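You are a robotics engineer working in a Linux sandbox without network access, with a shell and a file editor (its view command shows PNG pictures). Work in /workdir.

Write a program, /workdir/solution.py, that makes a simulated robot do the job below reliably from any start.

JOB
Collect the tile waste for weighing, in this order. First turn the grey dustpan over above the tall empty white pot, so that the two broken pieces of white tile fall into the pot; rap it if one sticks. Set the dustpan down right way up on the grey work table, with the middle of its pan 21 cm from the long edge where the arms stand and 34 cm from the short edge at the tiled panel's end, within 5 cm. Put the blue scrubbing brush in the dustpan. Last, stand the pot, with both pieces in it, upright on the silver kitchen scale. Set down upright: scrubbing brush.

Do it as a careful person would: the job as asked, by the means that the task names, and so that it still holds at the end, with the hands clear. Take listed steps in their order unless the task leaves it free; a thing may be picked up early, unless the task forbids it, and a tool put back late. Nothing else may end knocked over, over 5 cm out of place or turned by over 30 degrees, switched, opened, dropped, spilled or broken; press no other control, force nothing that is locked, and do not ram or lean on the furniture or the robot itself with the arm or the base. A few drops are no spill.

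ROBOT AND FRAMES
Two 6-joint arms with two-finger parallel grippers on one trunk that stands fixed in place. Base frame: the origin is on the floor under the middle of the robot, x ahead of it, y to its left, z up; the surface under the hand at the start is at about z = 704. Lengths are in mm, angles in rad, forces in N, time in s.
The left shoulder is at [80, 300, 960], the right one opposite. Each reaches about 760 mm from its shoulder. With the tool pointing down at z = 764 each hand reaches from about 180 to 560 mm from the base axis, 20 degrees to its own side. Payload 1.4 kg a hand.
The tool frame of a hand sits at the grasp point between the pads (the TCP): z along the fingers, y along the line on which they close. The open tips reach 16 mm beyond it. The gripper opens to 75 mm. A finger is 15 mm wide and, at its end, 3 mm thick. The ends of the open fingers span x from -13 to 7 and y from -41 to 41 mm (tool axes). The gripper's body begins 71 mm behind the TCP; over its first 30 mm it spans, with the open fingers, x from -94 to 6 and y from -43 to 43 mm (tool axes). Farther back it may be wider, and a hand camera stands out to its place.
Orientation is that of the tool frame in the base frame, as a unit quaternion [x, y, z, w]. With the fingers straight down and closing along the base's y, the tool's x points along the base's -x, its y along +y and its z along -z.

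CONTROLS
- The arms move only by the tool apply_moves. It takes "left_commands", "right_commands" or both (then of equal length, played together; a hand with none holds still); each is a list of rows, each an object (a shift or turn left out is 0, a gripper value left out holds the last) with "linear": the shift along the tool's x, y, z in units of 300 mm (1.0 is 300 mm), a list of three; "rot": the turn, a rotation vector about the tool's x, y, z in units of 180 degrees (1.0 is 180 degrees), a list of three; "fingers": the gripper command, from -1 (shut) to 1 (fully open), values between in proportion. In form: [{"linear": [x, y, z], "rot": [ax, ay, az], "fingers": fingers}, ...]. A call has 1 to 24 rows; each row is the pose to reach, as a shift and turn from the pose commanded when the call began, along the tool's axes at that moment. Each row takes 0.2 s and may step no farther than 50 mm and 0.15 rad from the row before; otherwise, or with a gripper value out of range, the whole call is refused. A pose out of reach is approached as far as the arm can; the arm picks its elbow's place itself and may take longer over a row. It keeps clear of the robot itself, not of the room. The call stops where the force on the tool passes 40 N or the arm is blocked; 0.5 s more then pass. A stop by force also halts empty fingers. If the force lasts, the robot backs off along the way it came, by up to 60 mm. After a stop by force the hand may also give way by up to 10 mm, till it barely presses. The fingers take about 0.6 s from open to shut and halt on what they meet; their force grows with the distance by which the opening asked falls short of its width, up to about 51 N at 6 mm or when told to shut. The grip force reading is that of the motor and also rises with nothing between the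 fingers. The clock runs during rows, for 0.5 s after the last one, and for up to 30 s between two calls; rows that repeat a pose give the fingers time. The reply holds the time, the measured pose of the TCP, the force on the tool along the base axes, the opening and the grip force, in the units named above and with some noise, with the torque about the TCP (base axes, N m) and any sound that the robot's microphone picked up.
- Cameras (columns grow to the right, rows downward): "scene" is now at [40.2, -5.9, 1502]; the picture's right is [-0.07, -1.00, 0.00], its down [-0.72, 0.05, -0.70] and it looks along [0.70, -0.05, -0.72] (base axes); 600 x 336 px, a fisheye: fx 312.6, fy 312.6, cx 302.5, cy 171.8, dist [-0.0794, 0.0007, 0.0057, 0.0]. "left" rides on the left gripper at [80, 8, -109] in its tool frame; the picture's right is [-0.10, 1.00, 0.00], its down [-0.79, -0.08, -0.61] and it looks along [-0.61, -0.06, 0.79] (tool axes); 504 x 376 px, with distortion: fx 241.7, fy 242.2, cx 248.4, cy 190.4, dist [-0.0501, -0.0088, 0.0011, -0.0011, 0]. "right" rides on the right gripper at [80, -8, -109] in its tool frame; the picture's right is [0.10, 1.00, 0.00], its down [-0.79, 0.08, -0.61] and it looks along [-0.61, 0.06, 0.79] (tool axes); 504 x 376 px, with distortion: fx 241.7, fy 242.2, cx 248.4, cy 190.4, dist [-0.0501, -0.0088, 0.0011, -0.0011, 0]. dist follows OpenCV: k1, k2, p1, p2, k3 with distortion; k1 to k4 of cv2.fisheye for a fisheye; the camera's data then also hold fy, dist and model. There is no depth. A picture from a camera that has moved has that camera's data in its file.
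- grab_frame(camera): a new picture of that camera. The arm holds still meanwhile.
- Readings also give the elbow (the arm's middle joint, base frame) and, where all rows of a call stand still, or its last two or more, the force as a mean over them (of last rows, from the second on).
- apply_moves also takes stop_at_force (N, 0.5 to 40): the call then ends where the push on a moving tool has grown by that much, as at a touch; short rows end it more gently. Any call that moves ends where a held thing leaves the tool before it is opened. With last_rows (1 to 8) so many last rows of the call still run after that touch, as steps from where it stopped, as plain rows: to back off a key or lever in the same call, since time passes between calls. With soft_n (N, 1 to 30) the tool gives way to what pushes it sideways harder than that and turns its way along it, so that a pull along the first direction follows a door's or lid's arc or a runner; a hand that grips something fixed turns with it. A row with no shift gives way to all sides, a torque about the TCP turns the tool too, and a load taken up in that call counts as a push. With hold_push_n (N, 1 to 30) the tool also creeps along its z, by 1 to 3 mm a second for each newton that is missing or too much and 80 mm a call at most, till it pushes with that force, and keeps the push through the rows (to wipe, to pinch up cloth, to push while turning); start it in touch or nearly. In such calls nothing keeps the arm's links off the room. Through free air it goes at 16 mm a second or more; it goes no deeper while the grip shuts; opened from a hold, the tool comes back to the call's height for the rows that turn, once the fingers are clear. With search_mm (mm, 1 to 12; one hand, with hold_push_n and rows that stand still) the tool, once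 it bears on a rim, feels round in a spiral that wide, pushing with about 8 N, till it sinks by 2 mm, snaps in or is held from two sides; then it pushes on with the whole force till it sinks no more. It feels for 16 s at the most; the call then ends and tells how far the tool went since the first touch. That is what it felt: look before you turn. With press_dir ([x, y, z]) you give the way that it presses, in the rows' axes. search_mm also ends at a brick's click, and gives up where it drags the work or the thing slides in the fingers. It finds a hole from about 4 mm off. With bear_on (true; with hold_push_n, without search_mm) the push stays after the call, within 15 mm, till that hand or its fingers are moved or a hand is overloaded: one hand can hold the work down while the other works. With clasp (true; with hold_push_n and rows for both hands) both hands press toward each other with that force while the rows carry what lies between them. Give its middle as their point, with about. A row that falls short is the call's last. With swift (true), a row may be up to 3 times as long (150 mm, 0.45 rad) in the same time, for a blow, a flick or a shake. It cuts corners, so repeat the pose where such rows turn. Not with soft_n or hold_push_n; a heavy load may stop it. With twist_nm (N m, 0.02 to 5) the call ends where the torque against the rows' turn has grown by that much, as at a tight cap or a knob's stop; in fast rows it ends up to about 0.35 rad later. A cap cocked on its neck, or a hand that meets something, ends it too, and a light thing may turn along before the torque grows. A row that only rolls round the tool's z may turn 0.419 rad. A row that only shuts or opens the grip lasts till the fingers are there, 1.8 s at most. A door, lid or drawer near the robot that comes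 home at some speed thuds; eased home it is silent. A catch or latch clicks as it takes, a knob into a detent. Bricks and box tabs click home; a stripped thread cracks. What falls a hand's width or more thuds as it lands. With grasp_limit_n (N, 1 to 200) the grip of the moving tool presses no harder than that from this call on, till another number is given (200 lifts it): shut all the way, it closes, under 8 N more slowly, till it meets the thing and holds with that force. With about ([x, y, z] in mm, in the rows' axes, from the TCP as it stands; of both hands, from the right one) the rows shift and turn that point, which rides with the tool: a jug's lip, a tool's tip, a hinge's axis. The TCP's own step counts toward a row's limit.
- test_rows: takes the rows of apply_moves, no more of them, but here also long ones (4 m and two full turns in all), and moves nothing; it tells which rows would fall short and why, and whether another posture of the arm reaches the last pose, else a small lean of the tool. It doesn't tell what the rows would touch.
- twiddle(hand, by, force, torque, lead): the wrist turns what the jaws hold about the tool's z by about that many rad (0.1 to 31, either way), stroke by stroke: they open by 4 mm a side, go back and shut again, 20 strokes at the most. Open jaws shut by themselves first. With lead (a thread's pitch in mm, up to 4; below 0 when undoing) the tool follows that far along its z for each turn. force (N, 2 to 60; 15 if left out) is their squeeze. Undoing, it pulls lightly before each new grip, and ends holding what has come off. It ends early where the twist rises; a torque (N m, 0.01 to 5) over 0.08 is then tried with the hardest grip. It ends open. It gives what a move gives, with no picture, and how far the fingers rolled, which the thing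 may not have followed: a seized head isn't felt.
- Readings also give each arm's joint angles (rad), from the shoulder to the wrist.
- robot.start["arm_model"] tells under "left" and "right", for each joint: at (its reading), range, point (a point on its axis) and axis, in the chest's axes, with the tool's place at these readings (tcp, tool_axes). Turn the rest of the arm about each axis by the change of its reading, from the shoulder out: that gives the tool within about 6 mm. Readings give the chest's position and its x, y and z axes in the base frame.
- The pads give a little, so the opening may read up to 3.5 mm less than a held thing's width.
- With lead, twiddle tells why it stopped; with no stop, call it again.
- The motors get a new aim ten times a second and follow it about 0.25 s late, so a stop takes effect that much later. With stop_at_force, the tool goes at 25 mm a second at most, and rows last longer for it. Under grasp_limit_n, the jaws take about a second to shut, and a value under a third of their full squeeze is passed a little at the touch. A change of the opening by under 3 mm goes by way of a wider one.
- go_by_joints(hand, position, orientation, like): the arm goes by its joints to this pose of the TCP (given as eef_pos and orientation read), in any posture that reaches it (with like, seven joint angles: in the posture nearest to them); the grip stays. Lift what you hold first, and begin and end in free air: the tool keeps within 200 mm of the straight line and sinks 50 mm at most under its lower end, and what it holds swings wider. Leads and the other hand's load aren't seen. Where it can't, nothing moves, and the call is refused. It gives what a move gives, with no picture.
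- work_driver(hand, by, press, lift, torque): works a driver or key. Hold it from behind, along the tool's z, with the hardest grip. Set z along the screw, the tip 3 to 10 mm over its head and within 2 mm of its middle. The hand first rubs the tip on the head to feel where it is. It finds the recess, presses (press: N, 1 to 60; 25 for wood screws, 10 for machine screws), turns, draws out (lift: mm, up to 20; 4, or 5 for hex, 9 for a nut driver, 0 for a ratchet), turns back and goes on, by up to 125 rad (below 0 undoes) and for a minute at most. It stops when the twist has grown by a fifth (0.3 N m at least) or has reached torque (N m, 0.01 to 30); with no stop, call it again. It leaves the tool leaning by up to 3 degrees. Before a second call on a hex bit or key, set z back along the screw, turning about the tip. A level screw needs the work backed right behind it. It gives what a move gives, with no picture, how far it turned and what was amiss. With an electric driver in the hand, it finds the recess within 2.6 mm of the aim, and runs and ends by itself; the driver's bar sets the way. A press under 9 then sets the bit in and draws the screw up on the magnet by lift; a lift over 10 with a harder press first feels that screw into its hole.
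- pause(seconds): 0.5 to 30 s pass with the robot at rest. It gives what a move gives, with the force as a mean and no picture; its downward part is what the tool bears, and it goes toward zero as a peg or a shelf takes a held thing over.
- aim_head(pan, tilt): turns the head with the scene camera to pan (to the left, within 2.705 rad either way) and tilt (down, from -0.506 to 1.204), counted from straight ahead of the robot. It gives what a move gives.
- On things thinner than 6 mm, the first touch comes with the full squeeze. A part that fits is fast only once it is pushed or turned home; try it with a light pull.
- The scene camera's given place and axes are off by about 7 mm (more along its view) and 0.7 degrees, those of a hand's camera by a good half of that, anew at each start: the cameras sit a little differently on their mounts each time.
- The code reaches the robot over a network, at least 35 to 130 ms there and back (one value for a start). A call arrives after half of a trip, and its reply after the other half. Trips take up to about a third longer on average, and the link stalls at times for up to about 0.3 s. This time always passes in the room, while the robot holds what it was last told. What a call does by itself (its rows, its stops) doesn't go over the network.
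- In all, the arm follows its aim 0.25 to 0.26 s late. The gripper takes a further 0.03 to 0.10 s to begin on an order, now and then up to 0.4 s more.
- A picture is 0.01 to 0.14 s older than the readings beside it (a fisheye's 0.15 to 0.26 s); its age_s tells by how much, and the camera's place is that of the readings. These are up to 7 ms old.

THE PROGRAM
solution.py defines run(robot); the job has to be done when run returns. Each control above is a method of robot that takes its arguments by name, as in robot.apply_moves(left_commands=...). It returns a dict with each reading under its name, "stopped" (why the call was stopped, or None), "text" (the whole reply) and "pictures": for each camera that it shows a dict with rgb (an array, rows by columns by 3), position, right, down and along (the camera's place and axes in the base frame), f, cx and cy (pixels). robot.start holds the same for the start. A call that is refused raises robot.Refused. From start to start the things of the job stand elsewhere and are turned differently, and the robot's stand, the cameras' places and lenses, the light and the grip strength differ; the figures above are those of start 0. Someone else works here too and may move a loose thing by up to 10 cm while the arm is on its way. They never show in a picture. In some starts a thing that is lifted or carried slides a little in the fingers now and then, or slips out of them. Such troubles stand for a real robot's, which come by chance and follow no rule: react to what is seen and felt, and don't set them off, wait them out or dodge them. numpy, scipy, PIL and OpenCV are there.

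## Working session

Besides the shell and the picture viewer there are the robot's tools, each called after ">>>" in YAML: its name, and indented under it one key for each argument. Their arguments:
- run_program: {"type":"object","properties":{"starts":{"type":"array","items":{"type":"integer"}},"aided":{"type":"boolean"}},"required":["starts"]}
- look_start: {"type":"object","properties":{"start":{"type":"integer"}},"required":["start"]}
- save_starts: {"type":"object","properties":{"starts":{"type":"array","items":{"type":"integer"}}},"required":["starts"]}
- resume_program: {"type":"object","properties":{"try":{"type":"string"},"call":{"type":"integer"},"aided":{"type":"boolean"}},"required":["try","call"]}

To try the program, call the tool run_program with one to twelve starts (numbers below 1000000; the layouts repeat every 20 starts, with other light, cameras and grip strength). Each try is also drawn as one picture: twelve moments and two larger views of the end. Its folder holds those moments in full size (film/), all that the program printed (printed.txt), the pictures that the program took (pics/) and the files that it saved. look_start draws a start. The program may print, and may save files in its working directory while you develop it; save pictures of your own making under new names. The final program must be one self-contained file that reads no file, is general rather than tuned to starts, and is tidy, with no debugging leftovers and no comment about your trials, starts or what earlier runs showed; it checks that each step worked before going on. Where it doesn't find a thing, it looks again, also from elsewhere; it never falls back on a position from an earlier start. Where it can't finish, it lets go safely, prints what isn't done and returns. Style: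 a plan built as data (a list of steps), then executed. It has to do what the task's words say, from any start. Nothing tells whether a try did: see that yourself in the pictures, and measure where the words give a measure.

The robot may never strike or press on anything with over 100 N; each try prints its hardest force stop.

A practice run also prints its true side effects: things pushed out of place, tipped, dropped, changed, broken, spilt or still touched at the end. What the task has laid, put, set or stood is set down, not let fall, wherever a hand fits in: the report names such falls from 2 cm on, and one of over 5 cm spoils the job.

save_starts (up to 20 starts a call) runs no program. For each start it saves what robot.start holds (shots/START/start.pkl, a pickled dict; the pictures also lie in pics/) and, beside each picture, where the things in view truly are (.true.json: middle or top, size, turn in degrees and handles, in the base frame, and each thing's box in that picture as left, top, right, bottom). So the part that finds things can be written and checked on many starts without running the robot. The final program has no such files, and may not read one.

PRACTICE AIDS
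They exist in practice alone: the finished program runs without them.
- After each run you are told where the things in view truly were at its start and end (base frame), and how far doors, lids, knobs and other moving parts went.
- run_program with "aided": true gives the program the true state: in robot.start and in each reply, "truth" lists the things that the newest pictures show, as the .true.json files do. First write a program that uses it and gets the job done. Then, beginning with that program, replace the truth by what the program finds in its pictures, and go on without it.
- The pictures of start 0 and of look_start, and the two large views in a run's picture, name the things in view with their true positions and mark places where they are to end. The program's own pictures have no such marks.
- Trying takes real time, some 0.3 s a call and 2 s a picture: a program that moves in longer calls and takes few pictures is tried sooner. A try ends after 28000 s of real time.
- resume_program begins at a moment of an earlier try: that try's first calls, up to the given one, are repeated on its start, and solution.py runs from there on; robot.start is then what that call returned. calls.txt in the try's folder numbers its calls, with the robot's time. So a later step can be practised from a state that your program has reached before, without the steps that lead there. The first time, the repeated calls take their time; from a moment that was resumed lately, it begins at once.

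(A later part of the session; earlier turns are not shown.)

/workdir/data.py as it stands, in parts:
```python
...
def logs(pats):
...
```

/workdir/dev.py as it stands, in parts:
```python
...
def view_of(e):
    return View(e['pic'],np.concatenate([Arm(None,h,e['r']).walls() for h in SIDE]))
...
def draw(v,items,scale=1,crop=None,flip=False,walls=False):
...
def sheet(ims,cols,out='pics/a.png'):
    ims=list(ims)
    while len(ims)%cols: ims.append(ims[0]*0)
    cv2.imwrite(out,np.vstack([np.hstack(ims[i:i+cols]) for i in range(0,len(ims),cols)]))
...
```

```bash
cd /workdir; for s in 212 206; do echo == $s; grep -E "tip_pan|TRUE|empty_pan/carry|PRINT|let_go|fit dustpan|fit pot" runs/040_start$s/full.txt | grep -v "^  PIC" | awk '/TRUE pan \[[-0-9.]+ [-0-9.]+ (4[5-9]|5[0-9])/{f=1} f' | head -36 | cut -c1-200 | sed -E 's/ (tri|quad) in pan.*//; s/empty_pan\///; s/ w [0-9.]+//' ; done
```

```text
== 212
      TRUE pan [-49.1 12.8 52.9] corner [49 16 25]
    fit dustpan q 0.80 sh 0.41 [490.1 -2.4 989.6] [-47.9 12.7 52.6] moved [6.8 -2 -1.3] 6.2
    fit pot q 0.50 sh 0.67 [462.1 -107.9 707.4] [0.4 0 -0 ] moved [-0.3 0.5 -0.1] 0.0
  98.3 l tip_pan/settle/move 2 [511 21.1 1116.9] [-97.3 -22.4 60.7] F [6 -6 1] lag [-4 -5 26 -3 -4 -0] ease 0.86 0.88 
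      TRUE pan [-54.7 11.3 52.2] corner [43 3 21]
  99.1 l tip_pan/settle/move 1 [508.9 24.7 1125.3] [-97.4 -23.3 61.3] F [-2 2 -6] lag [-4 -4 27 -4 -4 -0] ease 0.87 0.88 
      TRUE pan [-54.7 10.2 52.3] corner [44 3 32]
    fit dustpan q 0.81 sh 0.52 [482.9 -5 994.7] [-53.7 10.2 52.1] moved [-3.1 -3.6 1.3] 0.3
 101.8 l tip_pan/carry/move 8 [509.8 -12.9 1150.1] [-109.7 -11.8 79.8] F [4 -3 0] lag [-7 -3 25 -3 -4 -0] ease 0.77 0.77 
      TRUE pan [-60.1 5.6 71.9] corner [86 60 31]
    fit dustpan q 0.83 sh 0.30 [519.9 -22.1 1001.6] [-62.4 4.4 72.5] moved [4.6 -2.4 -4.7] 4.0
    fit pot q 0.52 sh 0.87 [462.6 -107.8 708.2] [0.3 -0.1 0.2] moved [0.5 0.1 0.7] 0.2
 103.3 l tip_pan/settle/move 2 [506.2 -12.8 1156.4] [-107.5 -10.1 77.8] F [-3 5 -6] lag [-5 -6 22 -3 -3 0] ease 0.77 0.77 
      TRUE pan [-58.5 8.2 71.8] corner [75 59 33]
 104.2 l tip_pan/settle/move 1 [508.2 -17.4 1151.9] [-107 -9.5 76.6] F [-3 3 -5] lag [-4 -5 22 -3 -4 0] ease 0.78 0.77 
      TRUE pan [-58.3 9.4 71.8] corner [75 57 26]
 106.3 l tip_pan/carry/move 7 [462.6 -55.9 1143.1] [-112.3 1.6 89 ] F [3 -4 -0] lag [-10 3 27 -4 -4 0] ease 0.47 0.45 
      TRUE pan [-62.4 7.9 88 ] corner [92 67 13]
    fit pot q 0.44 sh 0.31 [462.2 -108.3 708.2] [0.3 -0.1 0.1] moved [-0.4 -0.5 0 ] 0.1
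 107.3 l tip_pan/settle/move 1 [456.5 -48.7 1147.6] [-112.2 1.1 89.6] F [3 -4 -1] lag [-11 4 29 -5 -4 -0] ease 0.47 0.46 
      TRUE pan [-62.4 6.9 88 ] corner [91 66 19]
 109.3 l tip_pan/carry/move 7 [421.1 -61.7 1155.8] [-112.8 5.7 98.3] F [0 -0 1] lag [-9 -0 15 -3 -3 -0] ease 0.28 0.26 
      TRUE pan [-63.7 3.4 97 ] corner [107 68 44]
 114.3 l tip_pan/carry/move 19 [408.2 -71.3 1115.8] [-128.4 13.4 100.1] F [-0 -1 -1] lag [0 0 0 0 0 0] ease 0.20 0.20 stopped in row 19 (left hand): the arm was blocked; the commanded 
      TRUE pan [-79.9 6.6 102.1] corner [103 60 -4]
PRINT Trouble: the left arm was stopped: stopped in row 19 (left hand): the arm was blocked; the commanded pose is now the measured one.
 119.7 l let_go/carry/move 24 [502.2 196.7 951.3] [-14 -50.3 5.9] F [-5 1 -4] lag [8 -6 9 -2 -1 -0] ease 1.06 1.08 
 122.5 l let_go/carry/move 11 [522 213.4 774.1] [-0.7 -46.6 -5.9] F [-2 1 2] lag [-4 -0 -2 -1 0 -0] ease 0.93 0.91 
 123.9 l let_go/set_down/carry/move 4 [534.4 210.3 760.3] [0.7 -50.8 -7.8] F [-0 1 2] lag [-20 2 -19 -0 4 -1] ease 0.92 0.90 
 124.7 l let_go/set_down/move 1 [534.2 209.9 750.5] [0.7 -50.8 -8 ] F [-2 0 3] lag [-20 2 -19 -0 4 -1] ease 0.91 0.90 
 125.5 l let_go/set_down/move 1 [533.9 209.6 748.9] [0.7 -50.8 -8 ] F [-6 1 10] lag [-20 3 -26 -0 4 -1] ease 0.91 0.90 
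 126.9 l let_go/set_down/fingers 2 [531.1 204.9 743 ] [1.7 -50 -10.2] F [-6 2 9] lag [-18 7 -20 1 3 -0] ease 0.90 0.90 
 128.3 l let_go/set_down/move 4 [522.8 205.7 787.5] [1.4 -47.6 -9.8] F [-0 0 -4] lag [-5 5 0 1 1 -0] ease 0.92 0.91 
 131.9 l let_go/park/move 15 [232 579.8 977 ] [59.9 -29.8 -1.4] F [-2 -4 -2] lag [-3 3 14 2 2 1] ease 0.79 0.74 
    fit dustpan q 0.47 sh 0.92 [574.4 81.9 701.6] [-3.8 -4.9 -1.6] moved [-1.5 -13.8 -2.6] 5.4
    fit dustpan q 0.36 sh 0.95 [573.3 91.9 719.2] [-0.5 9.7 -0.2] moved [-2.6 -3.8 15 ] 9.8
== 206
      TRUE pan [-48.9 11.4 51.1] corner [49 10 31]
    fit dustpan q 0.77 sh 0.49 [532.8 29 990.7] [-49.4 10.6 51.3] moved [4.1 0.2 -0.3] 1.2
    fit pot q 0.54 sh 0.68 [510.3 -76.6 706.1] [-0.3 -0 -0 ] moved [-8.1 2.4 -0.3] 0.2
  62.3 l tip_pan/settle/move 1 [544.4 78.2 1099.9] [-78.8 -14.8 54 ] F [8 -6 1] lag [-4 -4 28 -3 -5 0] ease 0.45 0.47 
      TRUE pan [-47.9 12.4 51.9] corner [41 9 19]
  63.2 l tip_pan/settle/move 1 [539.8 81.2 1113 ] [-78.6 -16.5 55.5] F [5 -2 -1] lag [-4 -4 25 -3 -4 0] ease 0.48 0.49 
      TRUE pan [-47.3 10.5 52.3] corner [46 9 36]
    fit dustpan q 0.80 sh 0.48 [523.2 32.5 997.3] [-47.8 9.5 52.5] moved [-1.5 0.4 1.4] 0.2
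  66.0 l tip_pan/carry/move 8 [544.1 38.4 1126.8] [-91.5 -6.2 72.1] F [5 -2 -2] lag [-6 -2 31 -3 -4 -0] ease 0.84 0.83 
      TRUE pan [-54.4 9.7 71.7] corner [67 54 17]
    fit pot q 0.52 sh 0.78 [509.3 -77.8 706.2] [-0.6 0.1 -0 ] moved [-1 -1.1 0.1] 0.4
  68.4 l tip_pan/carry/move 7 [496.8 -3.5 1124.4] [-98.4 3.9 85.5] F [3 -4 -2] lag [-9 4 32 -4 -4 0] ease 0.49 0.47 
      TRUE pan [-59.4 8.9 89 ] corner [74 60 11]
    fit dustpan q 0.71 sh 0.28 [541 -8.9 995 ] [-60.4 8.3 90 ] moved [4.5 -0.6 -0.5] 2.2
  69.6 l tip_pan/settle/move 1 [489.3 7 1130.9] [-96.7 2 85.6] F [4 -4 -1] lag [-8 2 28 -4 -3 0] ease 0.53 0.53 
      TRUE pan [-57.7 7.5 88 ] corner [70 57 21]
  71.5 l tip_pan/carry/move 6 [458.5 -10.5 1134.3] [-97.9 6.3 92.4] F [1 -1 -0] lag [-7 -2 15 -3 -3 -0] ease 0.33 0.31 
      TRUE pan [-58.6 6.2 96 ] corner [75 56 33]
  76.0 l tip_pan/carry/move 19 [446.7 -20.2 1100 ] [-113.3 13 97.1] F [3 -4 -3] lag [-8 1 26 -3 -4 -1] ease 0.20 0.18 heard: thud
      TRUE pan [-74.5 8.4 103.1] corner [74 50 -2]
  81.2 l tip_pan/carry/move 22 [459.6 -104.7 1163.1] [-75.1 22.4 90.9] F [-4 9 -6] lag [-7 -2 9 -1 -1 -0] ease 0.03 0.01 
      TRUE pan [-32.9 18.8 108 ] corner [89 54 52]
  84.3 l tip_pan/carry/move 12 [475.4 -168.6 1136.5] [-93.2 39.1 82.2] F [-1 0 -3] lag [-8 -2 11 -0 -1 -1] ease 0.03 -0.01 
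      TRUE pan [-42.9 36 115 ] corner [74 46 18]
  89.9 l carry/move 24 [562.8 104.4 1120.2] [-72.1 -18.2 49.9] F [10 -7 4] lag [-3 -2 15 -2 -2 -0] ease 0.15 0.16 
      TRUE pan [-42.6 11.8 45.8] corner [56 27 55]
  92.7 l carry/move 11 [401.9 192 918.1] [-21.9 -38 0.6] F [5 -4 -2] lag [6 -10 15 -3 -3 -1] ease 0.84 0.84 
      TRUE pan [-22.4 4.8 1.3] corner [-23 -31 42]
    fit dustpan q 0.72 sh 0.87 [399.5 68.2 889.5] [-22.7 4.4 0.3] moved [-0.1 0.5 1.5] 3.1
    fit dustpan q 0.82 sh 0.90 [557.3 181.1 893.1] [-0.3 0.5 -2.7] moved [2.3 -2.6 2.4] 1.3
    fit dustpan q 0.81 sh 0.83 [574.5 185.9 744 ] [0.1 0 -0.4] moved [1.4 1.6 0.8] 0.4
PRINT Trouble: the brush is not where it was.
 136.2 l let_go/park/move 19 [232.6 577.7 976.7] [59.2 -30.1 0.7] F [-2 -3 -3] lag [-1 0 1 -0 0 0] ease 0.79 0.78 
    fit dustpan q 0.78 sh 0.50 [566 190.3 702.1] [-1.1 -2.7 1 ] moved [12.4 -10.5 3.5] 4.3
    fit pot q 0.84 sh 0.60 [488 -66.4 709.2] [-1.7 1.2 1.6] moved [-17.2 10.3 -2.9] 2.6
    fit pot q 0.68 sh 0.83 [491 -70.9 708.3] [-0.1 0.9 1.9] moved [3 -4.5 -0.8] 0.3
```

```bash
cd /workdir; cat > x35.py <<'E'
from dev import *
import sys
ims=[]
for pat in sys.argv[1:]:
    es=[e for e in logs([pat]) if 'tip_pan' in e['tag']][-3:]
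    for e in es:
        v=view_of(e); v.eye=e.get('eye',v.eye)
        it=[(n,T,(0,255,0)) for n,g,c,T,q in e['fits']]
        im=draw(v,it,1.5,(130,0,480,250)); cv2.putText(im,e['id']+' '+' '.join('%s %.2f'%(f[0],f[4]) for f in e['fits']),(5,15),0,.5,(0,0,255)); ims.append(im)
sheet(ims,3)
E
python3 x35.py 040_start212 040_start206 038_start186; grep -E "tip_pan|TRUE|lift_pan|fit dustpan" runs/040_start212/full.txt | grep -v "^  PIC" | head -42 | tail -32| cut -c1-200 | sed -E 's/ (tri|quad) in pan.*//; s/empty_pan\///; s/ ease.*//'
```

```text
  68.9 l lift_pan/pick/settle/move 1 [516.8 203.7 804.1] [0.6 -47.6 -4.4] w 43.9 F [-4 -1 -0] lag [-1 -1 -5 1 0 -0]
    fit dustpan q 0.71 sh 0.71 [558.6 87.6 729.3] [-2.6 -5.5 -1.5] moved [-3.7 10.3 -4.4] 1.2
  71.0 l lift_pan/pick/move 4 [531 210.7 745.1] [-1.1 -46.9 -2.3] w 43.9 F [-5 1 2] lag [-0 -1 -4 1 -0 -0]
    fit dustpan q 0.89 sh 0.60 [551.9 92.8 726.3] [-2.2 -5.6 -1 ] moved [-6.7 5.1 -3 ] 0.6
  72.1 l lift_pan/pick/move 1 [529.1 212.2 744.4] [-1 -48.2 -1.9] w 43.9 F [4 -2 -1] lag [-6 2 -4 1 0 -0]
  72.9 l lift_pan/pick/settle/move 1 [526.2 213.4 744.2] [-1 -48.3 -1.9] w 43.9 F [2 -2 -2] lag [-8 4 -4 1 1 -0]
  73.7 l lift_pan/pick/settle/move 1 [524.3 215.1 744.4] [-0.9 -48 -1.8] w 43.9 F [1 -2 -3] lag [-9 4 -4 1 1 -0]
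    fit dustpan q 0.72 sh 0.59 [548.7 93.7 729.1] [-2.1 -5.9 -0.8] moved [-3.2 1 2.7] 0.4
  75.3 l lift_pan/pick/fingers 2 [524 217.5 744.4] [-1.1 -47.8 -1.4] w 2.6 F [2 -2 0] lag [-8 2 -4 1 1 -0]
  76.9 l lift_pan/move 5 [511.2 229.4 772.2] [1.2 -44.9 -4.1] w 2.6 F [1 -1 -6] lag [16 -11 23 -3 -5 -1]
      TRUE pan [0 3 -0] corner [226 100 -108]
  78.8 l lift_pan/carry/move 6 [513.8 228 915 ] [-0.2 -46.7 -2.2] w 2.6 F [4 -0 -6] lag [13 -14 28 -3 -6 -1]
      TRUE pan [0.4 1.2 -0.1] corner [231 100 37]
    fit dustpan q 0.78 sh 0.78 [554 117.4 873.8] [0.5 1.7 -0 ] moved [-2.1 0.9 -1.1] 1.2
  81.4 l tip_pan/carry/move 7 [367.5 126.3 916.8] [-37.2 -47.8 7.4] w 2.6 F [5 -2 -3] lag [5 -17 17 -4 -4 -2]
      TRUE pan [-30.2 1.9 5.7] corner [-30 -64 12]
    fit dustpan q 0.73 sh 0.81 [345.9 24.4 863.9] [-29.7 1.8 4.6] moved [3 5.2 -6.1] 2.3
  83.0 l tip_pan/settle/move 2 [362.7 112.7 920.8] [-34.7 -49.3 1.8] w 2.6 F [4 -3 -3] lag [3 -17 16 -5 -3 -1]
      TRUE pan [-31.3 0.6 1.9] corner [-30 -83 36]
  84.4 l tip_pan/carry/move 4 [366.2 107.7 945.3] [-33.2 -39.5 -0.1] w 2.6 F [-3 3 -5] lag [3 -15 11 -3 -2 -1]
      TRUE pan [-30.6 10.3 -0 ] corner [-32 -85 43]
    fit dustpan q 0.69 sh 0.81 [340.4 9 897.5] [-30.6 10.6 1.6] moved [1.6 3 -2.1] 2.2
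  85.7 l tip_pan/settle/move 1 [366.4 106.3 937.4] [-32.2 -38 -1.5] w 2.6 F [-4 2 -3] lag [3 -15 11 -4 -2 -1]
      TRUE pan [-31.2 12 0.5] corner [-33 -89 33]
  89.3 l tip_pan/carry/move 15 [393.6 90.8 977.4] [-32 -21.9 -2.4] w 2.6 F [-5 2 -7] lag [-2 -11 5 -2 -1 -1]
      TRUE pan [-30.7 31.8 -2.5] corner [-32 -87 33]
  91.3 l tip_pan/carry/move 6 [385.5 112.7 938 ] [-36.6 -36.4 -1.4] w 2.6 F [2 -2 -0] lag [-0 -12 10 -3 -2 -1]
      TRUE pan [-36.4 17.2 0.9] corner [-42 -92 18]
  94.3 l tip_pan/carry/move 12 [516.4 88.5 1068 ] [-69.6 -34.9 35.9] w 2.6 F [-8 5 -8] lag [0 -10 10 -2 -3 -1]
      TRUE pan [-41.5 13.4 28.2] corner [39 -1 44]
  96.8 l tip_pan/carry/move 9 [511.5 23.3 1122.3] [-91.3 -21.6 59.4] w 2.6 F [3 -3 0] lag [-2 -9 17 -2 -3 -0]
      TRUE pan [-49.1 12.8 52.9] corner [49 16 25]
```

```bash
cd /workdir && ls && cat p5_job.py
```

```text
all_truth.txt
ba1.py
cam.py
chk.py
data.py
dev.py
e.py
e2.py
e3.py
e4.py
e5.py
e6.py
e7.py
e8.py
ed.py
exp1.py
exp2.py
exp3.py
exp4.py
exp5.py
final.py
fly.py
harness.py
ik2.py
kin.py
lib0.py
mk.sh
mont.py
old
p1_geometry.py
p2_models.py
p3_vision.py
p4_arms.py
p5_job.py
pics
pourstat.py
runs
s10.py
s2.py
s3.py
s4.py
s5.py
s6.py
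s7.py
s8.py
s9.py
shots
solution.py
start0
t1.py
t2.py
t3.py
t4.py
t5.py
tiltstat.py
toy.py
toy2.py
toy3.py
toy4.py
toy5.py
tru.py
x1.py
x10.py
x11.py
x12.py
x13.py
x14.py
x15.py
x16.py
x17.py
x18.py
x19.py
x2.py
x20.py
x21.py
x22.py
x23.py
x24.py
x25.py
x26.py
x27.py
x28.py
x29.py
x3.py
x30.py
x31.py
x32.py
x33.py
x34.py
x35.py
x4.py
x5.py
x6.py
x7.py
x8.py
x9.py


# ---------------------------------------------------------------- the work place

@dataclass
class Thing:
    xs: tuple                 # where on the table to look for it
    ys: tuple
    yaws: range
    sure: float               # the least quality of a true fit in the scene camera
    sure_near: float = 0.0    # and in a hand's camera
    widths: tuple = ()        # what the fingers read when they hold it
    opening: float = 0.0      # of the fingers, on the way to it and from it
    clearance: float = 0.0    # the rise that takes the fingers clear of it
    alike: tuple = ()         # turns after which it looks much the same from afar


THINGS = {
    "table": Thing((160, 440), (380, 700), range(-20, 21, 2), 0.6),
    "dustpan": Thing((330, 720), (-250, 480), range(-180, 180, 6), 0.58, 0.6, (1.2, 7), 44, 65),
    "brush": Thing((240, 720), (-100, 640), range(-180, 180, 10), 0.36, 0.4, (12, 34), 66, 60, (180,)),
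    "pot": Thing((300, 720), (-620, 300), range(1), 0.4, 0.42, (1.5, 9), 48, 75),
    "scale": Thing((260, 680), (-620, 100), range(-90, 90, 6), 0.55),
}
HEAD_AIM = {"pan": 0.0, "tilt": 1.1}


class Places(dict):
    """The poses of the things that have been found, as the scene camera has them."""

    def __missing__(self, name):
        raise Mishap(f"the {name} is not to be seen")


class Job:
    """The robot and what it has found out."""

    def __init__(self, robot):
        self.robot, self.readings = robot, dict(robot.aim_head(**HEAD_AIM))
        self.left, self.right = self.arms = [Arm(robot, hand, self.readings) for hand in SIDE]
        self.poses, self.eye_error, self.table_views = Places(), None, []
        self.pieces, self.turns, self.emptied, self.pot_brought = [], 0, False, False

    def look(self, camera):
        picture = self.robot.grab_frame(camera=camera)["pictures"][camera]
        view = View(picture, np.concatenate([arm.walls() for arm in self.arms]))
        if camera == "scene":
            view.eye[2] -= self.eye_error or 0
        return view

    def find(self, view, name):
        """The pose of a thing anywhere on the table, or None."""
        thing, shape, fits = THINGS[name], SHAPES[name], []
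        guesses = candidates(view, shape, thing.xs, thing.ys, thing.yaws)
        guesses += [guesses[0] @ turn(yaw) for yaw in thing.alike]
        if name in self.poses:
            guesses.append(self.poses[name])
        for guess in guesses:
            covariance = doubt(guess, (6, 6, 2), (0.4, 0.4, 3)) + (0 if view.fisheye else doubt(guess, 12, 3, view.eye))
            pose, quality = fit(view, shape, guess, covariance)
            fits.append((quality * min(1, view.share(shape, pose) / 0.45), pose))
        quality, pose = max(fits, key=lambda f: f[0])
        if name == "brush" and view.fisheye:
            leaning, better = fit_propped(view, pose)
            if better > max(quality + 0.08, 0.6) and tilt_of(leaning) > 12:
                return leaning
        return upright(pose) if quality > (thing.sure if view.fisheye else 0.58) else None

    def search(self, name):
        """Look for a thing from elsewhere: with the head turned, then with each hand's camera."""
        for pan in (0.4, -0.4):
            self.robot.aim_head(pan=pan, tilt=0.85)
            pose = self.find(self.look("scene"), name)
            self.robot.aim_head(**HEAD_AIM)
            if pose is not None:
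                return pose
        for arm in self.arms if THINGS[name].sure_near else ():
            arm.look_out()
            pose = self.find(self.look(arm.hand), name)
            arm.park()
            if pose is not None:
                return on_table(*pose[:2, 3], yaw_of(pose))
        return None

    def survey(self):
        """Swing both arms aside and find everything anew."""
        self.right.park()
        self.left.park()
        view = self.look("scene")
        if self.eye_error is None:
            pan = self.find(view, "dustpan")
            if pan is not None:
                self.eye_error = fit(view, SHAPES["dustpan"], pan, doubt(pan, 12, (0.6, 0.6, 2)))[0][2, 3] - TABLE_Z
                view.eye[2] -= self.eye_error
        bare = view
        for name in THINGS:
            if name == "table" and name in self.poses:
                continue
            pose = self.find(bare if name == "scale" else view, name)
            pose = self.search(name) if pose is None else pose
            if pose is None:
                self.poses.pop(name, None)
            else:
                self.poses[name], bare = pose, bare.behind(SHAPES[name], pose)
        self.table_views[1:] = [bare]
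        return view

    def review(self):
        """See how the job stands."""
        if self.left.load == "dustpan":
            view, pan = self.sight_load(self.left), self.left.load_pose
        else:
            view, pan = self.survey(), self.poses["dustpan"]
        if not self.emptied:
            self.pieces = pieces_in(view, pan)
            self.emptied = self.turns > 0 and not self.pieces

    def pick(self, arm, name, grasp, stations):
        """Close in through the stations, looking at each, and take hold; all poses are in the thing's frame."""
        thing, seen = THINGS[name], self.poses[name]
        arm.fingers(thing.opening)
        first = seen @ stations[0]
        arm.move(arm.gateway(), reachable(arm.hand, shift(z=max(0, 860 - first[2, 3])) @ first), mm=45, degrees=8)
        mm, degrees = (14, 14, 8), 3.0
        for station in stations + [grasp]:
            for _ in range(4):
                target = reachable(arm.hand, righted(seen, grasp) @ station)
                arm.move(target, mm=20)
                arm.settle(target, tries=3 if station is grasp else 1)
                covariance = doubt(seen, mm, (0, 0, degrees)) + doubt(seen, 0, degrees, arm.tool[:3, 3])
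                pose = unspun(name, fit_near(self.look(arm.hand), name, seen, covariance), seen)
                off = apart(seen @ grasp, pose @ grasp)[0]
                seen, (mm, degrees) = pose, (5, 1.5) if station is stations[0] else (4, 0.8)
                if off < (5 if station is grasp else 25):
                    break
        arm.fingers(0)
        if not thing.widths[0] < arm.opening < thing.widths[1]:
            raise Mishap(f"the fingers missed the {name}")
        arm.load, arm.grasp = name, inv(righted(seen, grasp)) @ arm.tool
        arm.bias = twist_between(self.poses[name] @ arm.grasp, arm.tool)

    def sight_load(self, arm):
        """See with the scene camera where the load truly is."""
        view, shape, guess = self.look("scene"), SHAPES[arm.load], arm.load_pose
        if view.share(shape, guess) < 0.25:
            return view
        for mm, degrees in ((9, 3.5), (16, 9)):
            pose, quality = fit(view, shape, guess, doubt(guess, (mm, mm, 0.6 * mm), degrees, arm.tool[:3, 3]))
            if quality > THINGS[arm.load].sure:
                arm.bias = twist_between(unspun(arm.load, pose, guess) @ arm.grasp, arm.tool)
                return view
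        raise Mishap(f"the {arm.load} has shifted in the fingers")

    def aim(self, arm, target):
        """See where the load is, and whether the thing it is bound for still stands where it stood."""
        view = self.sight_load(arm).behind(SHAPES[arm.load], arm.load_pose)
        shape, guess = SHAPES[target], self.poses[target]
        if view.share(shape, guess) > 0.3:
            pose, quality = fit(view, shape, guess, doubt(guess, (8, 8, 1), (0.3, 0.3, 1)))
            if quality < THINGS[target].sure:
                pose = self.find(view, target)
            if pose is None or apart(pose, guess)[0] > 130:
                raise Mishap(f"the {target} is not where it was")
            self.poses[target] = upright(pose)

    def aim_near(self, arm, target):
        """See with the hand's camera how the load lies in the fingers, and where the thing beneath it is."""
        view, tool = self.look(arm.hand), arm.tool
        guess = tool @ inv(arm.grasp)
        load = fit_near(view, arm.load, guess, doubt(guess, 5, 4, tool[:3, 3]))
        guess = tool @ inv(twisted(tool, -arm.bias)) @ self.poses[target]
        pose = fit_near(view.behind(SHAPES[arm.load], load), target, guess, doubt(guess, (22, 22, 14), 4.5, tool[:3, 3]))
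        arm.grasp, arm.bias = inv(load) @ tool, twist_between(self.poses[target] @ inv(pose) @ tool, tool)

    def let_go(self):
        """Put back what the hands hold, and take them clear."""
        for arm in self.arms:
            if arm.load:
                home = self.poses[arm.load]
                height = np.clip(arm.load_pose[2, 3] - home[2, 3], 25, POT_HEIGHT + 70)
                arm.carry(shift(z=height) @ home, shift(z=25) @ home, mm=20, degrees=5)
                arm.set_down(home)
            elif arm.opening < 40:
                arm.fingers(45)
            arm.park()


def fit_near(view, name, guess, covariance):
    """A thing's pose by a hand's camera; if it fits but poorly, it may lean or lie the other way round."""
    pose, quality = fit(view, SHAPES[name], guess, covariance)
    wider = covariance + doubt(guess, 4, 10, place(guess, (0, 0, 40)))
    for yaw in (0, *THINGS[name].alike):
        if quality < 0.6:
            other, better = fit(view, SHAPES[name], guess @ turn(yaw), wider)
            if better > max(quality + 0.1, 0.55):
                pose, quality = other @ turn(-yaw), better
    if quality < THINGS[name].sure_near:
        raise Mishap(f"the {name} is not where it was")
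    return pose


def fit_propped(view, upright_pose):
    """The brush's pose and its quality if, instead of standing there, it lies with one end up on a wall."""
    middle, fits = place(upright_pose, (0, 0, 50)), []
    raised = shift(*(middle + 27 * (view.eye - middle) / (view.eye - middle)[2]))
    for yaw, low_end in product((0, 180), (-1, 1)):
        guess = raised @ turn(yaw_of(upright_pose) + yaw, 22 * low_end) @ shift(z=-50)
        covariance = doubt(guess, (5, 5, 2), (0, 0, 11)) + doubt(guess, 0, (3.5, 3.5, 0), place(guess, (75 * low_end, 0, 0)))
        fits.append(fit(view, SHAPES["brush"], guess, covariance))
    return max(fits, key=lambda f: f[1])


def upright(pose):
    return shift(*pose[:3, 3]) @ turn(yaw_of(pose))


def righted(pose, grasp):
    """A thing that leans to one side is taken as the closing fingers will set it right, about the grasp."""
    yaw, pitch, roll = Rotation.from_matrix(pose[:3, :3]).as_euler("ZYX", degrees=True)
    if abs(roll) < 12:
        return pose
    return shift(*place(pose, grasp[:3, 3])) @ turn(yaw, pitch) @ shift(*-grasp[:3, 3])


def unspun(name, pose, guess):
    """The pot looks alike from all sides, so it keeps the turn it was given."""
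    return pose @ turn(yaw_of(inv(pose) @ guess)) if name == "pot" else pose


# ---------------------------------------------------------------- the steps

PAN_GRASP = shift(-31, 121, 23) @ turn(0, -42) @ DOWN
PAN_STATIONS = [shift(-69, -61, 92) @ PAN_GRASP, shift(-14, 0, 57) @ PAN_GRASP]
POUR_RANGE = 590


@dataclass
class Tip:
    """A pose of the dustpan over the pot."""
    angles: tuple             # yaw from the arm's bearing, pitch, roll
    height: float             # of the pan's lowest corner above the rim
    pace: float               # degrees a row on the way there
    sighted: bool = False     # checked by the scene camera before going on

    def pose(self, job, spout, lift=0):
        """With this point of the pan over the pot's middle, turned aside as far as the arm's reach demands."""
        pot, (yaw, pitch, roll) = job.poses["pot"], self.angles
        options = []
        for aside in range(-16, 17, 4):
            for steeper in range(-9, 10, 3) if pitch > 15 and roll else [0]:
                pan = turn(bearing("left", pot) + yaw + aside, pitch + steeper, roll) @ inv(shift(*spout))
                low = place(pan, SHAPES["dustpan"].walls)[..., 2].min()
                pan = shift(*pot[:3, 3]) @ shift(z=POT_HEIGHT + self.height + lift - low) @ pan
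                comfort = min(0.3, ease("left", shift(z=SAG) @ job.left.tool_for(pan)))
                options.append((comfort - 0.004 * abs(aside) - 0.008 * abs(steeper), pan))
        return max(options, key=lambda option: option[0])[1]


# What lies on the lip slides off as the pan tilts. What the lip's ridge holds back gathers at the
# right wall and topples from there as the pan turns over; the wall is kept level, or it would slide.
TILT = [Tip((15, 1, 0), 38, 5, True), Tip((15, 12, 0), 28, 3, True), Tip((15, 30, 0), 16, 1.2), Tip((10, 12, 0), 35, 3)]
GATHER = [Tip((2, 10, 30), 40, 3), Tip((-8, 10, 52), 40, 3, True)]
TURN_OVER = [Tip((-15, 8, 72), 32, 3, True), Tip((-19, 7, 88), 25, 2.5, True), Tip((-20, 7, 97), 23, 1.5),
             Tip((-20, 7, 105), 22, 1), Tip((-10, 22, 108), 28, 2), Tip((4, 35, 116), 28, 2)]


def pot_grasp(pot):
    """On the right side of the rim, deep and leaning like the wall; in the frame of a pot with no yaw."""
    return turn(bearing("right", pot) - 8) @ shift(0, -62, 94) @ turn(0, 0, 5) @ turn(0, -20) @ DOWN


def lift_pot(job, rise):
    start = job.poses["pot"] = shift(*job.poses["pot"][:3, 3])
    grasp = pot_grasp(start)
    job.pick(job.right, "pot", grasp, [shift(0, 25, 135) @ grasp, shift(z=75) @ grasp])
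    job.right.carry(shift(z=rise + 10) @ start, mm=12)
    job.right.settle(job.right.tool_for(shift(z=rise) @ start), 6, 3, 1)


def pot_at(job, position):
    """The held pot's pose at this place, turned with the arm's bearing."""
    spot = shift(*position)
    return spot @ turn(bearing("right", spot) - bearing("right", job.poses["pot"]))


def pan_goal(job):
    """The pan's frame with the middle of the pan 210 mm from the long edge and 340 mm from the short one."""
    return job.poses["table"] @ shift(210, -340) @ shift(-10)


def gap(points, pose, xs, ys):
    """The distance of points from a rectangle in the pose's frame."""
    local = place(inv(pose), points)[..., :2]
    return norm(local - np.clip(local, (xs[0], ys[0]), (xs[1], ys[1])), axis=-1)


def pan_gap(points, pan):
    return np.minimum(gap(points, pan, (-80, 133), (-122, 122)), gap(points, pan, (-209, -80), (-12, 12)))


def pour_distance(position):
    return norm(from_shoulder("left", position)[:2])


def bring_pot_near(job):
    arm, start = job.right, job.poses["pot"][:3, 3]
    spots = start + box(range(-160, 41, 5), range(-60, 161, 5), [0])
    ways = start + np.linspace(0.3, 1, 8)[:, None, None] * (spots - start)
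    room = np.min([pan_gap(ways, job.poses["dustpan"]).min(0), pan_gap(spots, pan_goal(job)),
                   gap(spots, job.poses["scale"], (-110, 110), (-85, 85)),
                   place(inv(job.poses["table"]), spots)[:, 0] + 24], 0) - POT_RADIUS
    excess = np.array([max(0, pour_distance(s) - POUR_RANGE + 25) for s in spots])
    spot = spots[np.argmin(excess + 3 * np.maximum(0, 28 - room) + 0.1 * norm(spots - start, axis=1))]
    lift_pot(job, 20)
    spot = pot_at(job, spot)
    arm.carry(shift(z=20) @ spot, mm=20)
    job.sight_load(arm)
    arm.settle(arm.tool_for(shift(z=20) @ spot), 3, 2, 2)
    arm.set_down(spot)
    job.poses["pot"], job.pot_brought = spot, True


def pot_is_near(job):
    return job.emptied or pour_distance(job.poses["pot"][:3, 3]) < POUR_RANGE + 35 * job.pot_brought


def lift_pan(job, height):
    arm = job.left
    job.pick(arm, "dustpan", PAN_GRASP, PAN_STATIONS)
    arm.move(shift(10, 0, 55) @ twisted(arm.tool, np.radians([0, 0, 0, -6, -3, 0])), mm=12)
    arm.carry(shift(z=height) @ job.poses["dustpan"], mm=25)


def tip_pan(job, tips, spout):
    arm = job.left
    for tip in tips:
        arm.carry(tip.pose(job, spout), degrees=tip.pace)
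        if tip.sighted:
            job.aim(arm, "pot")
            arm.settle(arm.tool_for(tip.pose(job, spout)), 5, 2, 2)


def empty_pan(job):
    arm = job.left
    if not arm.load:
        lift_pan(job, POT_HEIGHT + 45)
    job.aim(arm, "pot")
    foremost = job.pieces[0] if job.pieces else (0, -36, 0)
    tip_pan(job, TILT, (168, foremost[1] - 4, 0))
    tip_pan(job, GATHER, (88, -122, 10))
    gathered = pieces_in(job.sight_load(arm), arm.load_pose)
    spout = (np.mean(gathered or [(63, 0, 0)], 0)[0], -122, 54)
    tip_pan(job, TURN_OVER, spout)
    if job.turns:
        arm.rap()
    job.turns += 1
    back = [tip.pose(job, spout, min(8 * k, 25)) for k, tip in enumerate((GATHER + TURN_OVER)[::-1])]
    arm.carry(*back[1:], TILT[0].pose(job, (150, -80, 0), 25), mm=35, degrees=6)


def pan_is_empty(job):
    return job.emptied


def place_pan(job):
    arm, goal = job.left, pan_goal(job)
    if not arm.load:
        lift_pan(job, 40)
    arm.carry(shift(z=arm.load_pose[2, 3] - TABLE_Z) @ goal, mm=35, degrees=7)
    job.sight_load(arm)
    arm.carry(shift(z=30) @ goal, mm=20)
    job.sight_load(arm)
    arm.settle(arm.tool_for(shift(z=25) @ goal), 4, 2, 2)
    arm.set_down(goal)
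    job.poses["dustpan"] = goal


def pan_is_placed(job):
    return job.emptied and not job.left.load and apart(job.poses["dustpan"], pan_goal(job))[0] < 28


def brush_way(brush, grasp, pan, spot):
    """Up, round the way the wrist can turn, and then low and endways over the level part of the pan's wall."""
    lifted = shift(z=62) @ on_table(*brush[:2, 3], yaw_of(brush))
    swing = yaw_of(spot @ grasp @ DOWN) - yaw_of(lifted @ grasp @ DOWN)
    aside = (inv(pan) @ brush)[1, 3]
    crossing = [pan @ shift(-50, share * aside, 60) @ inv(pan) @ spot for share in (0.85, 0.15)]
    return [shift(z=16) @ lifted, lifted @ turn(swing / 2), lifted @ turn(swing), *crossing, shift(z=65) @ spot]


def best_brush_way(brush, pan):
    """The grasp and the place in the pan that the left arm finds easiest."""
    options = []
    for flip, lean, roll in product((0, 180), range(-30, 31, 15), range(-24, 25, 12)):
        grasp = shift(-10, 0, 71) @ turn(flip, lean, roll) @ DOWN
        for across, skew in product((90, -90), range(-32, 33, 16)):
            spot = pan @ shift(6, 0, 3) @ turn(across + skew)
            way = [pose @ grasp for pose in [brush, *brush_way(brush, grasp, pan, spot), spot]]
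            comfort = min(0.3, *(ease("left", pose) for pose in route(way, 80, 25)))
            fuss = 0.002 * (abs(lean) + abs(skew)) + 0.005 * abs(roll) + 0.001 * apart(*way[1:3])[1]
            options.append((comfort - fuss, grasp, spot))
    return max(options, key=lambda option: option[0])[1:]


def place_brush(job):
    arm, brush, pan = job.left, job.poses["brush"], job.poses["dustpan"]
    grasp, spot = best_brush_way(brush, pan)
    job.pick(arm, "brush", grasp, [shift(z=85) @ grasp, shift(z=45) @ grasp])
    way = brush_way(brush, grasp, pan, spot)
    arm.carry(way[0], mm=15)
    arm.carry(*way[1:], degrees=7)
    job.aim_near(arm, "dustpan")
    arm.settle(arm.tool_for(shift(z=65) @ spot), 4, 2, 2)
    arm.set_down(spot)
    job.poses["brush"] = spot


def brush_is_in_pan(job):
    ends = place(job.poses["brush"], [(-75, 0, 0), (75, 0, 0)])
    return gap(ends, job.poses["dustpan"], (-75, 95), (-118, 118)).max() == 0


def scale_middle(job):
    return place(job.poses["scale"], (18, 0, SCALE_HEIGHT))


def weigh_pot(job):
    arm = job.right
    lift_pot(job, 45)
    job.aim(arm, "scale")
    arm.carry(shift(z=30) @ pot_at(job, scale_middle(job)), mm=20)
    job.aim(arm, "scale")
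    spot = pot_at(job, scale_middle(job))
    arm.settle(arm.tool_for(shift(z=30) @ spot), 3, 2, 2)
    arm.set_down(spot)
    job.poses["pot"] = spot


def pot_is_on_scale(job):
    return norm((job.poses["pot"][:3, 3] - scale_middle(job))[:2]) < 28


@dataclass(frozen=True)
class Step:
    title: str
    do: Callable
    is_done: Callable


PLAN = [
    Step("bring the pot within the left arm's range", bring_pot_near, pot_is_near),
    Step("turn the dustpan over above the pot", empty_pan, pan_is_empty),
    Step("set the dustpan down at its place", place_pan, pan_is_placed),
    Step("put the brush in the dustpan", place_brush, brush_is_in_pan),
    Step("stand the pot on the scale", weigh_pot, pot_is_on_scale),
]
TRIES = 8


def run(robot):
    """After every step and every mishap, look again and take the first step that is not done or was broken off."""
    job, to_do, begun, troubled, tries = Job(robot), list(PLAN), None, False, Counter()
    while to_do and tries[to_do[0]] < TRIES:
        try:
            if troubled:
                job.let_go()
            job.review()
            to_do, troubled = list(PLAN), False
            while to_do and to_do[0] is not begun and to_do[0].is_done(job):
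                to_do.pop(0)
            if to_do:
                begun = to_do[0]
                begun.do(job)
                begun = None
        except Mishap as mishap:
            print(f"Trouble: {mishap}.")
            troubled = True
        tries.update(to_do[:1])
    if to_do:
        with suppress(Mishap):
            job.let_go()
        print("Not done:", "; ".join(step.title for step in to_do))
    elif new_pieces_on(job.poses["table"], *job.table_views):
        print("Not done: a piece of tile lies on the table, not in the pot")
    else:
        print("Done.")
```

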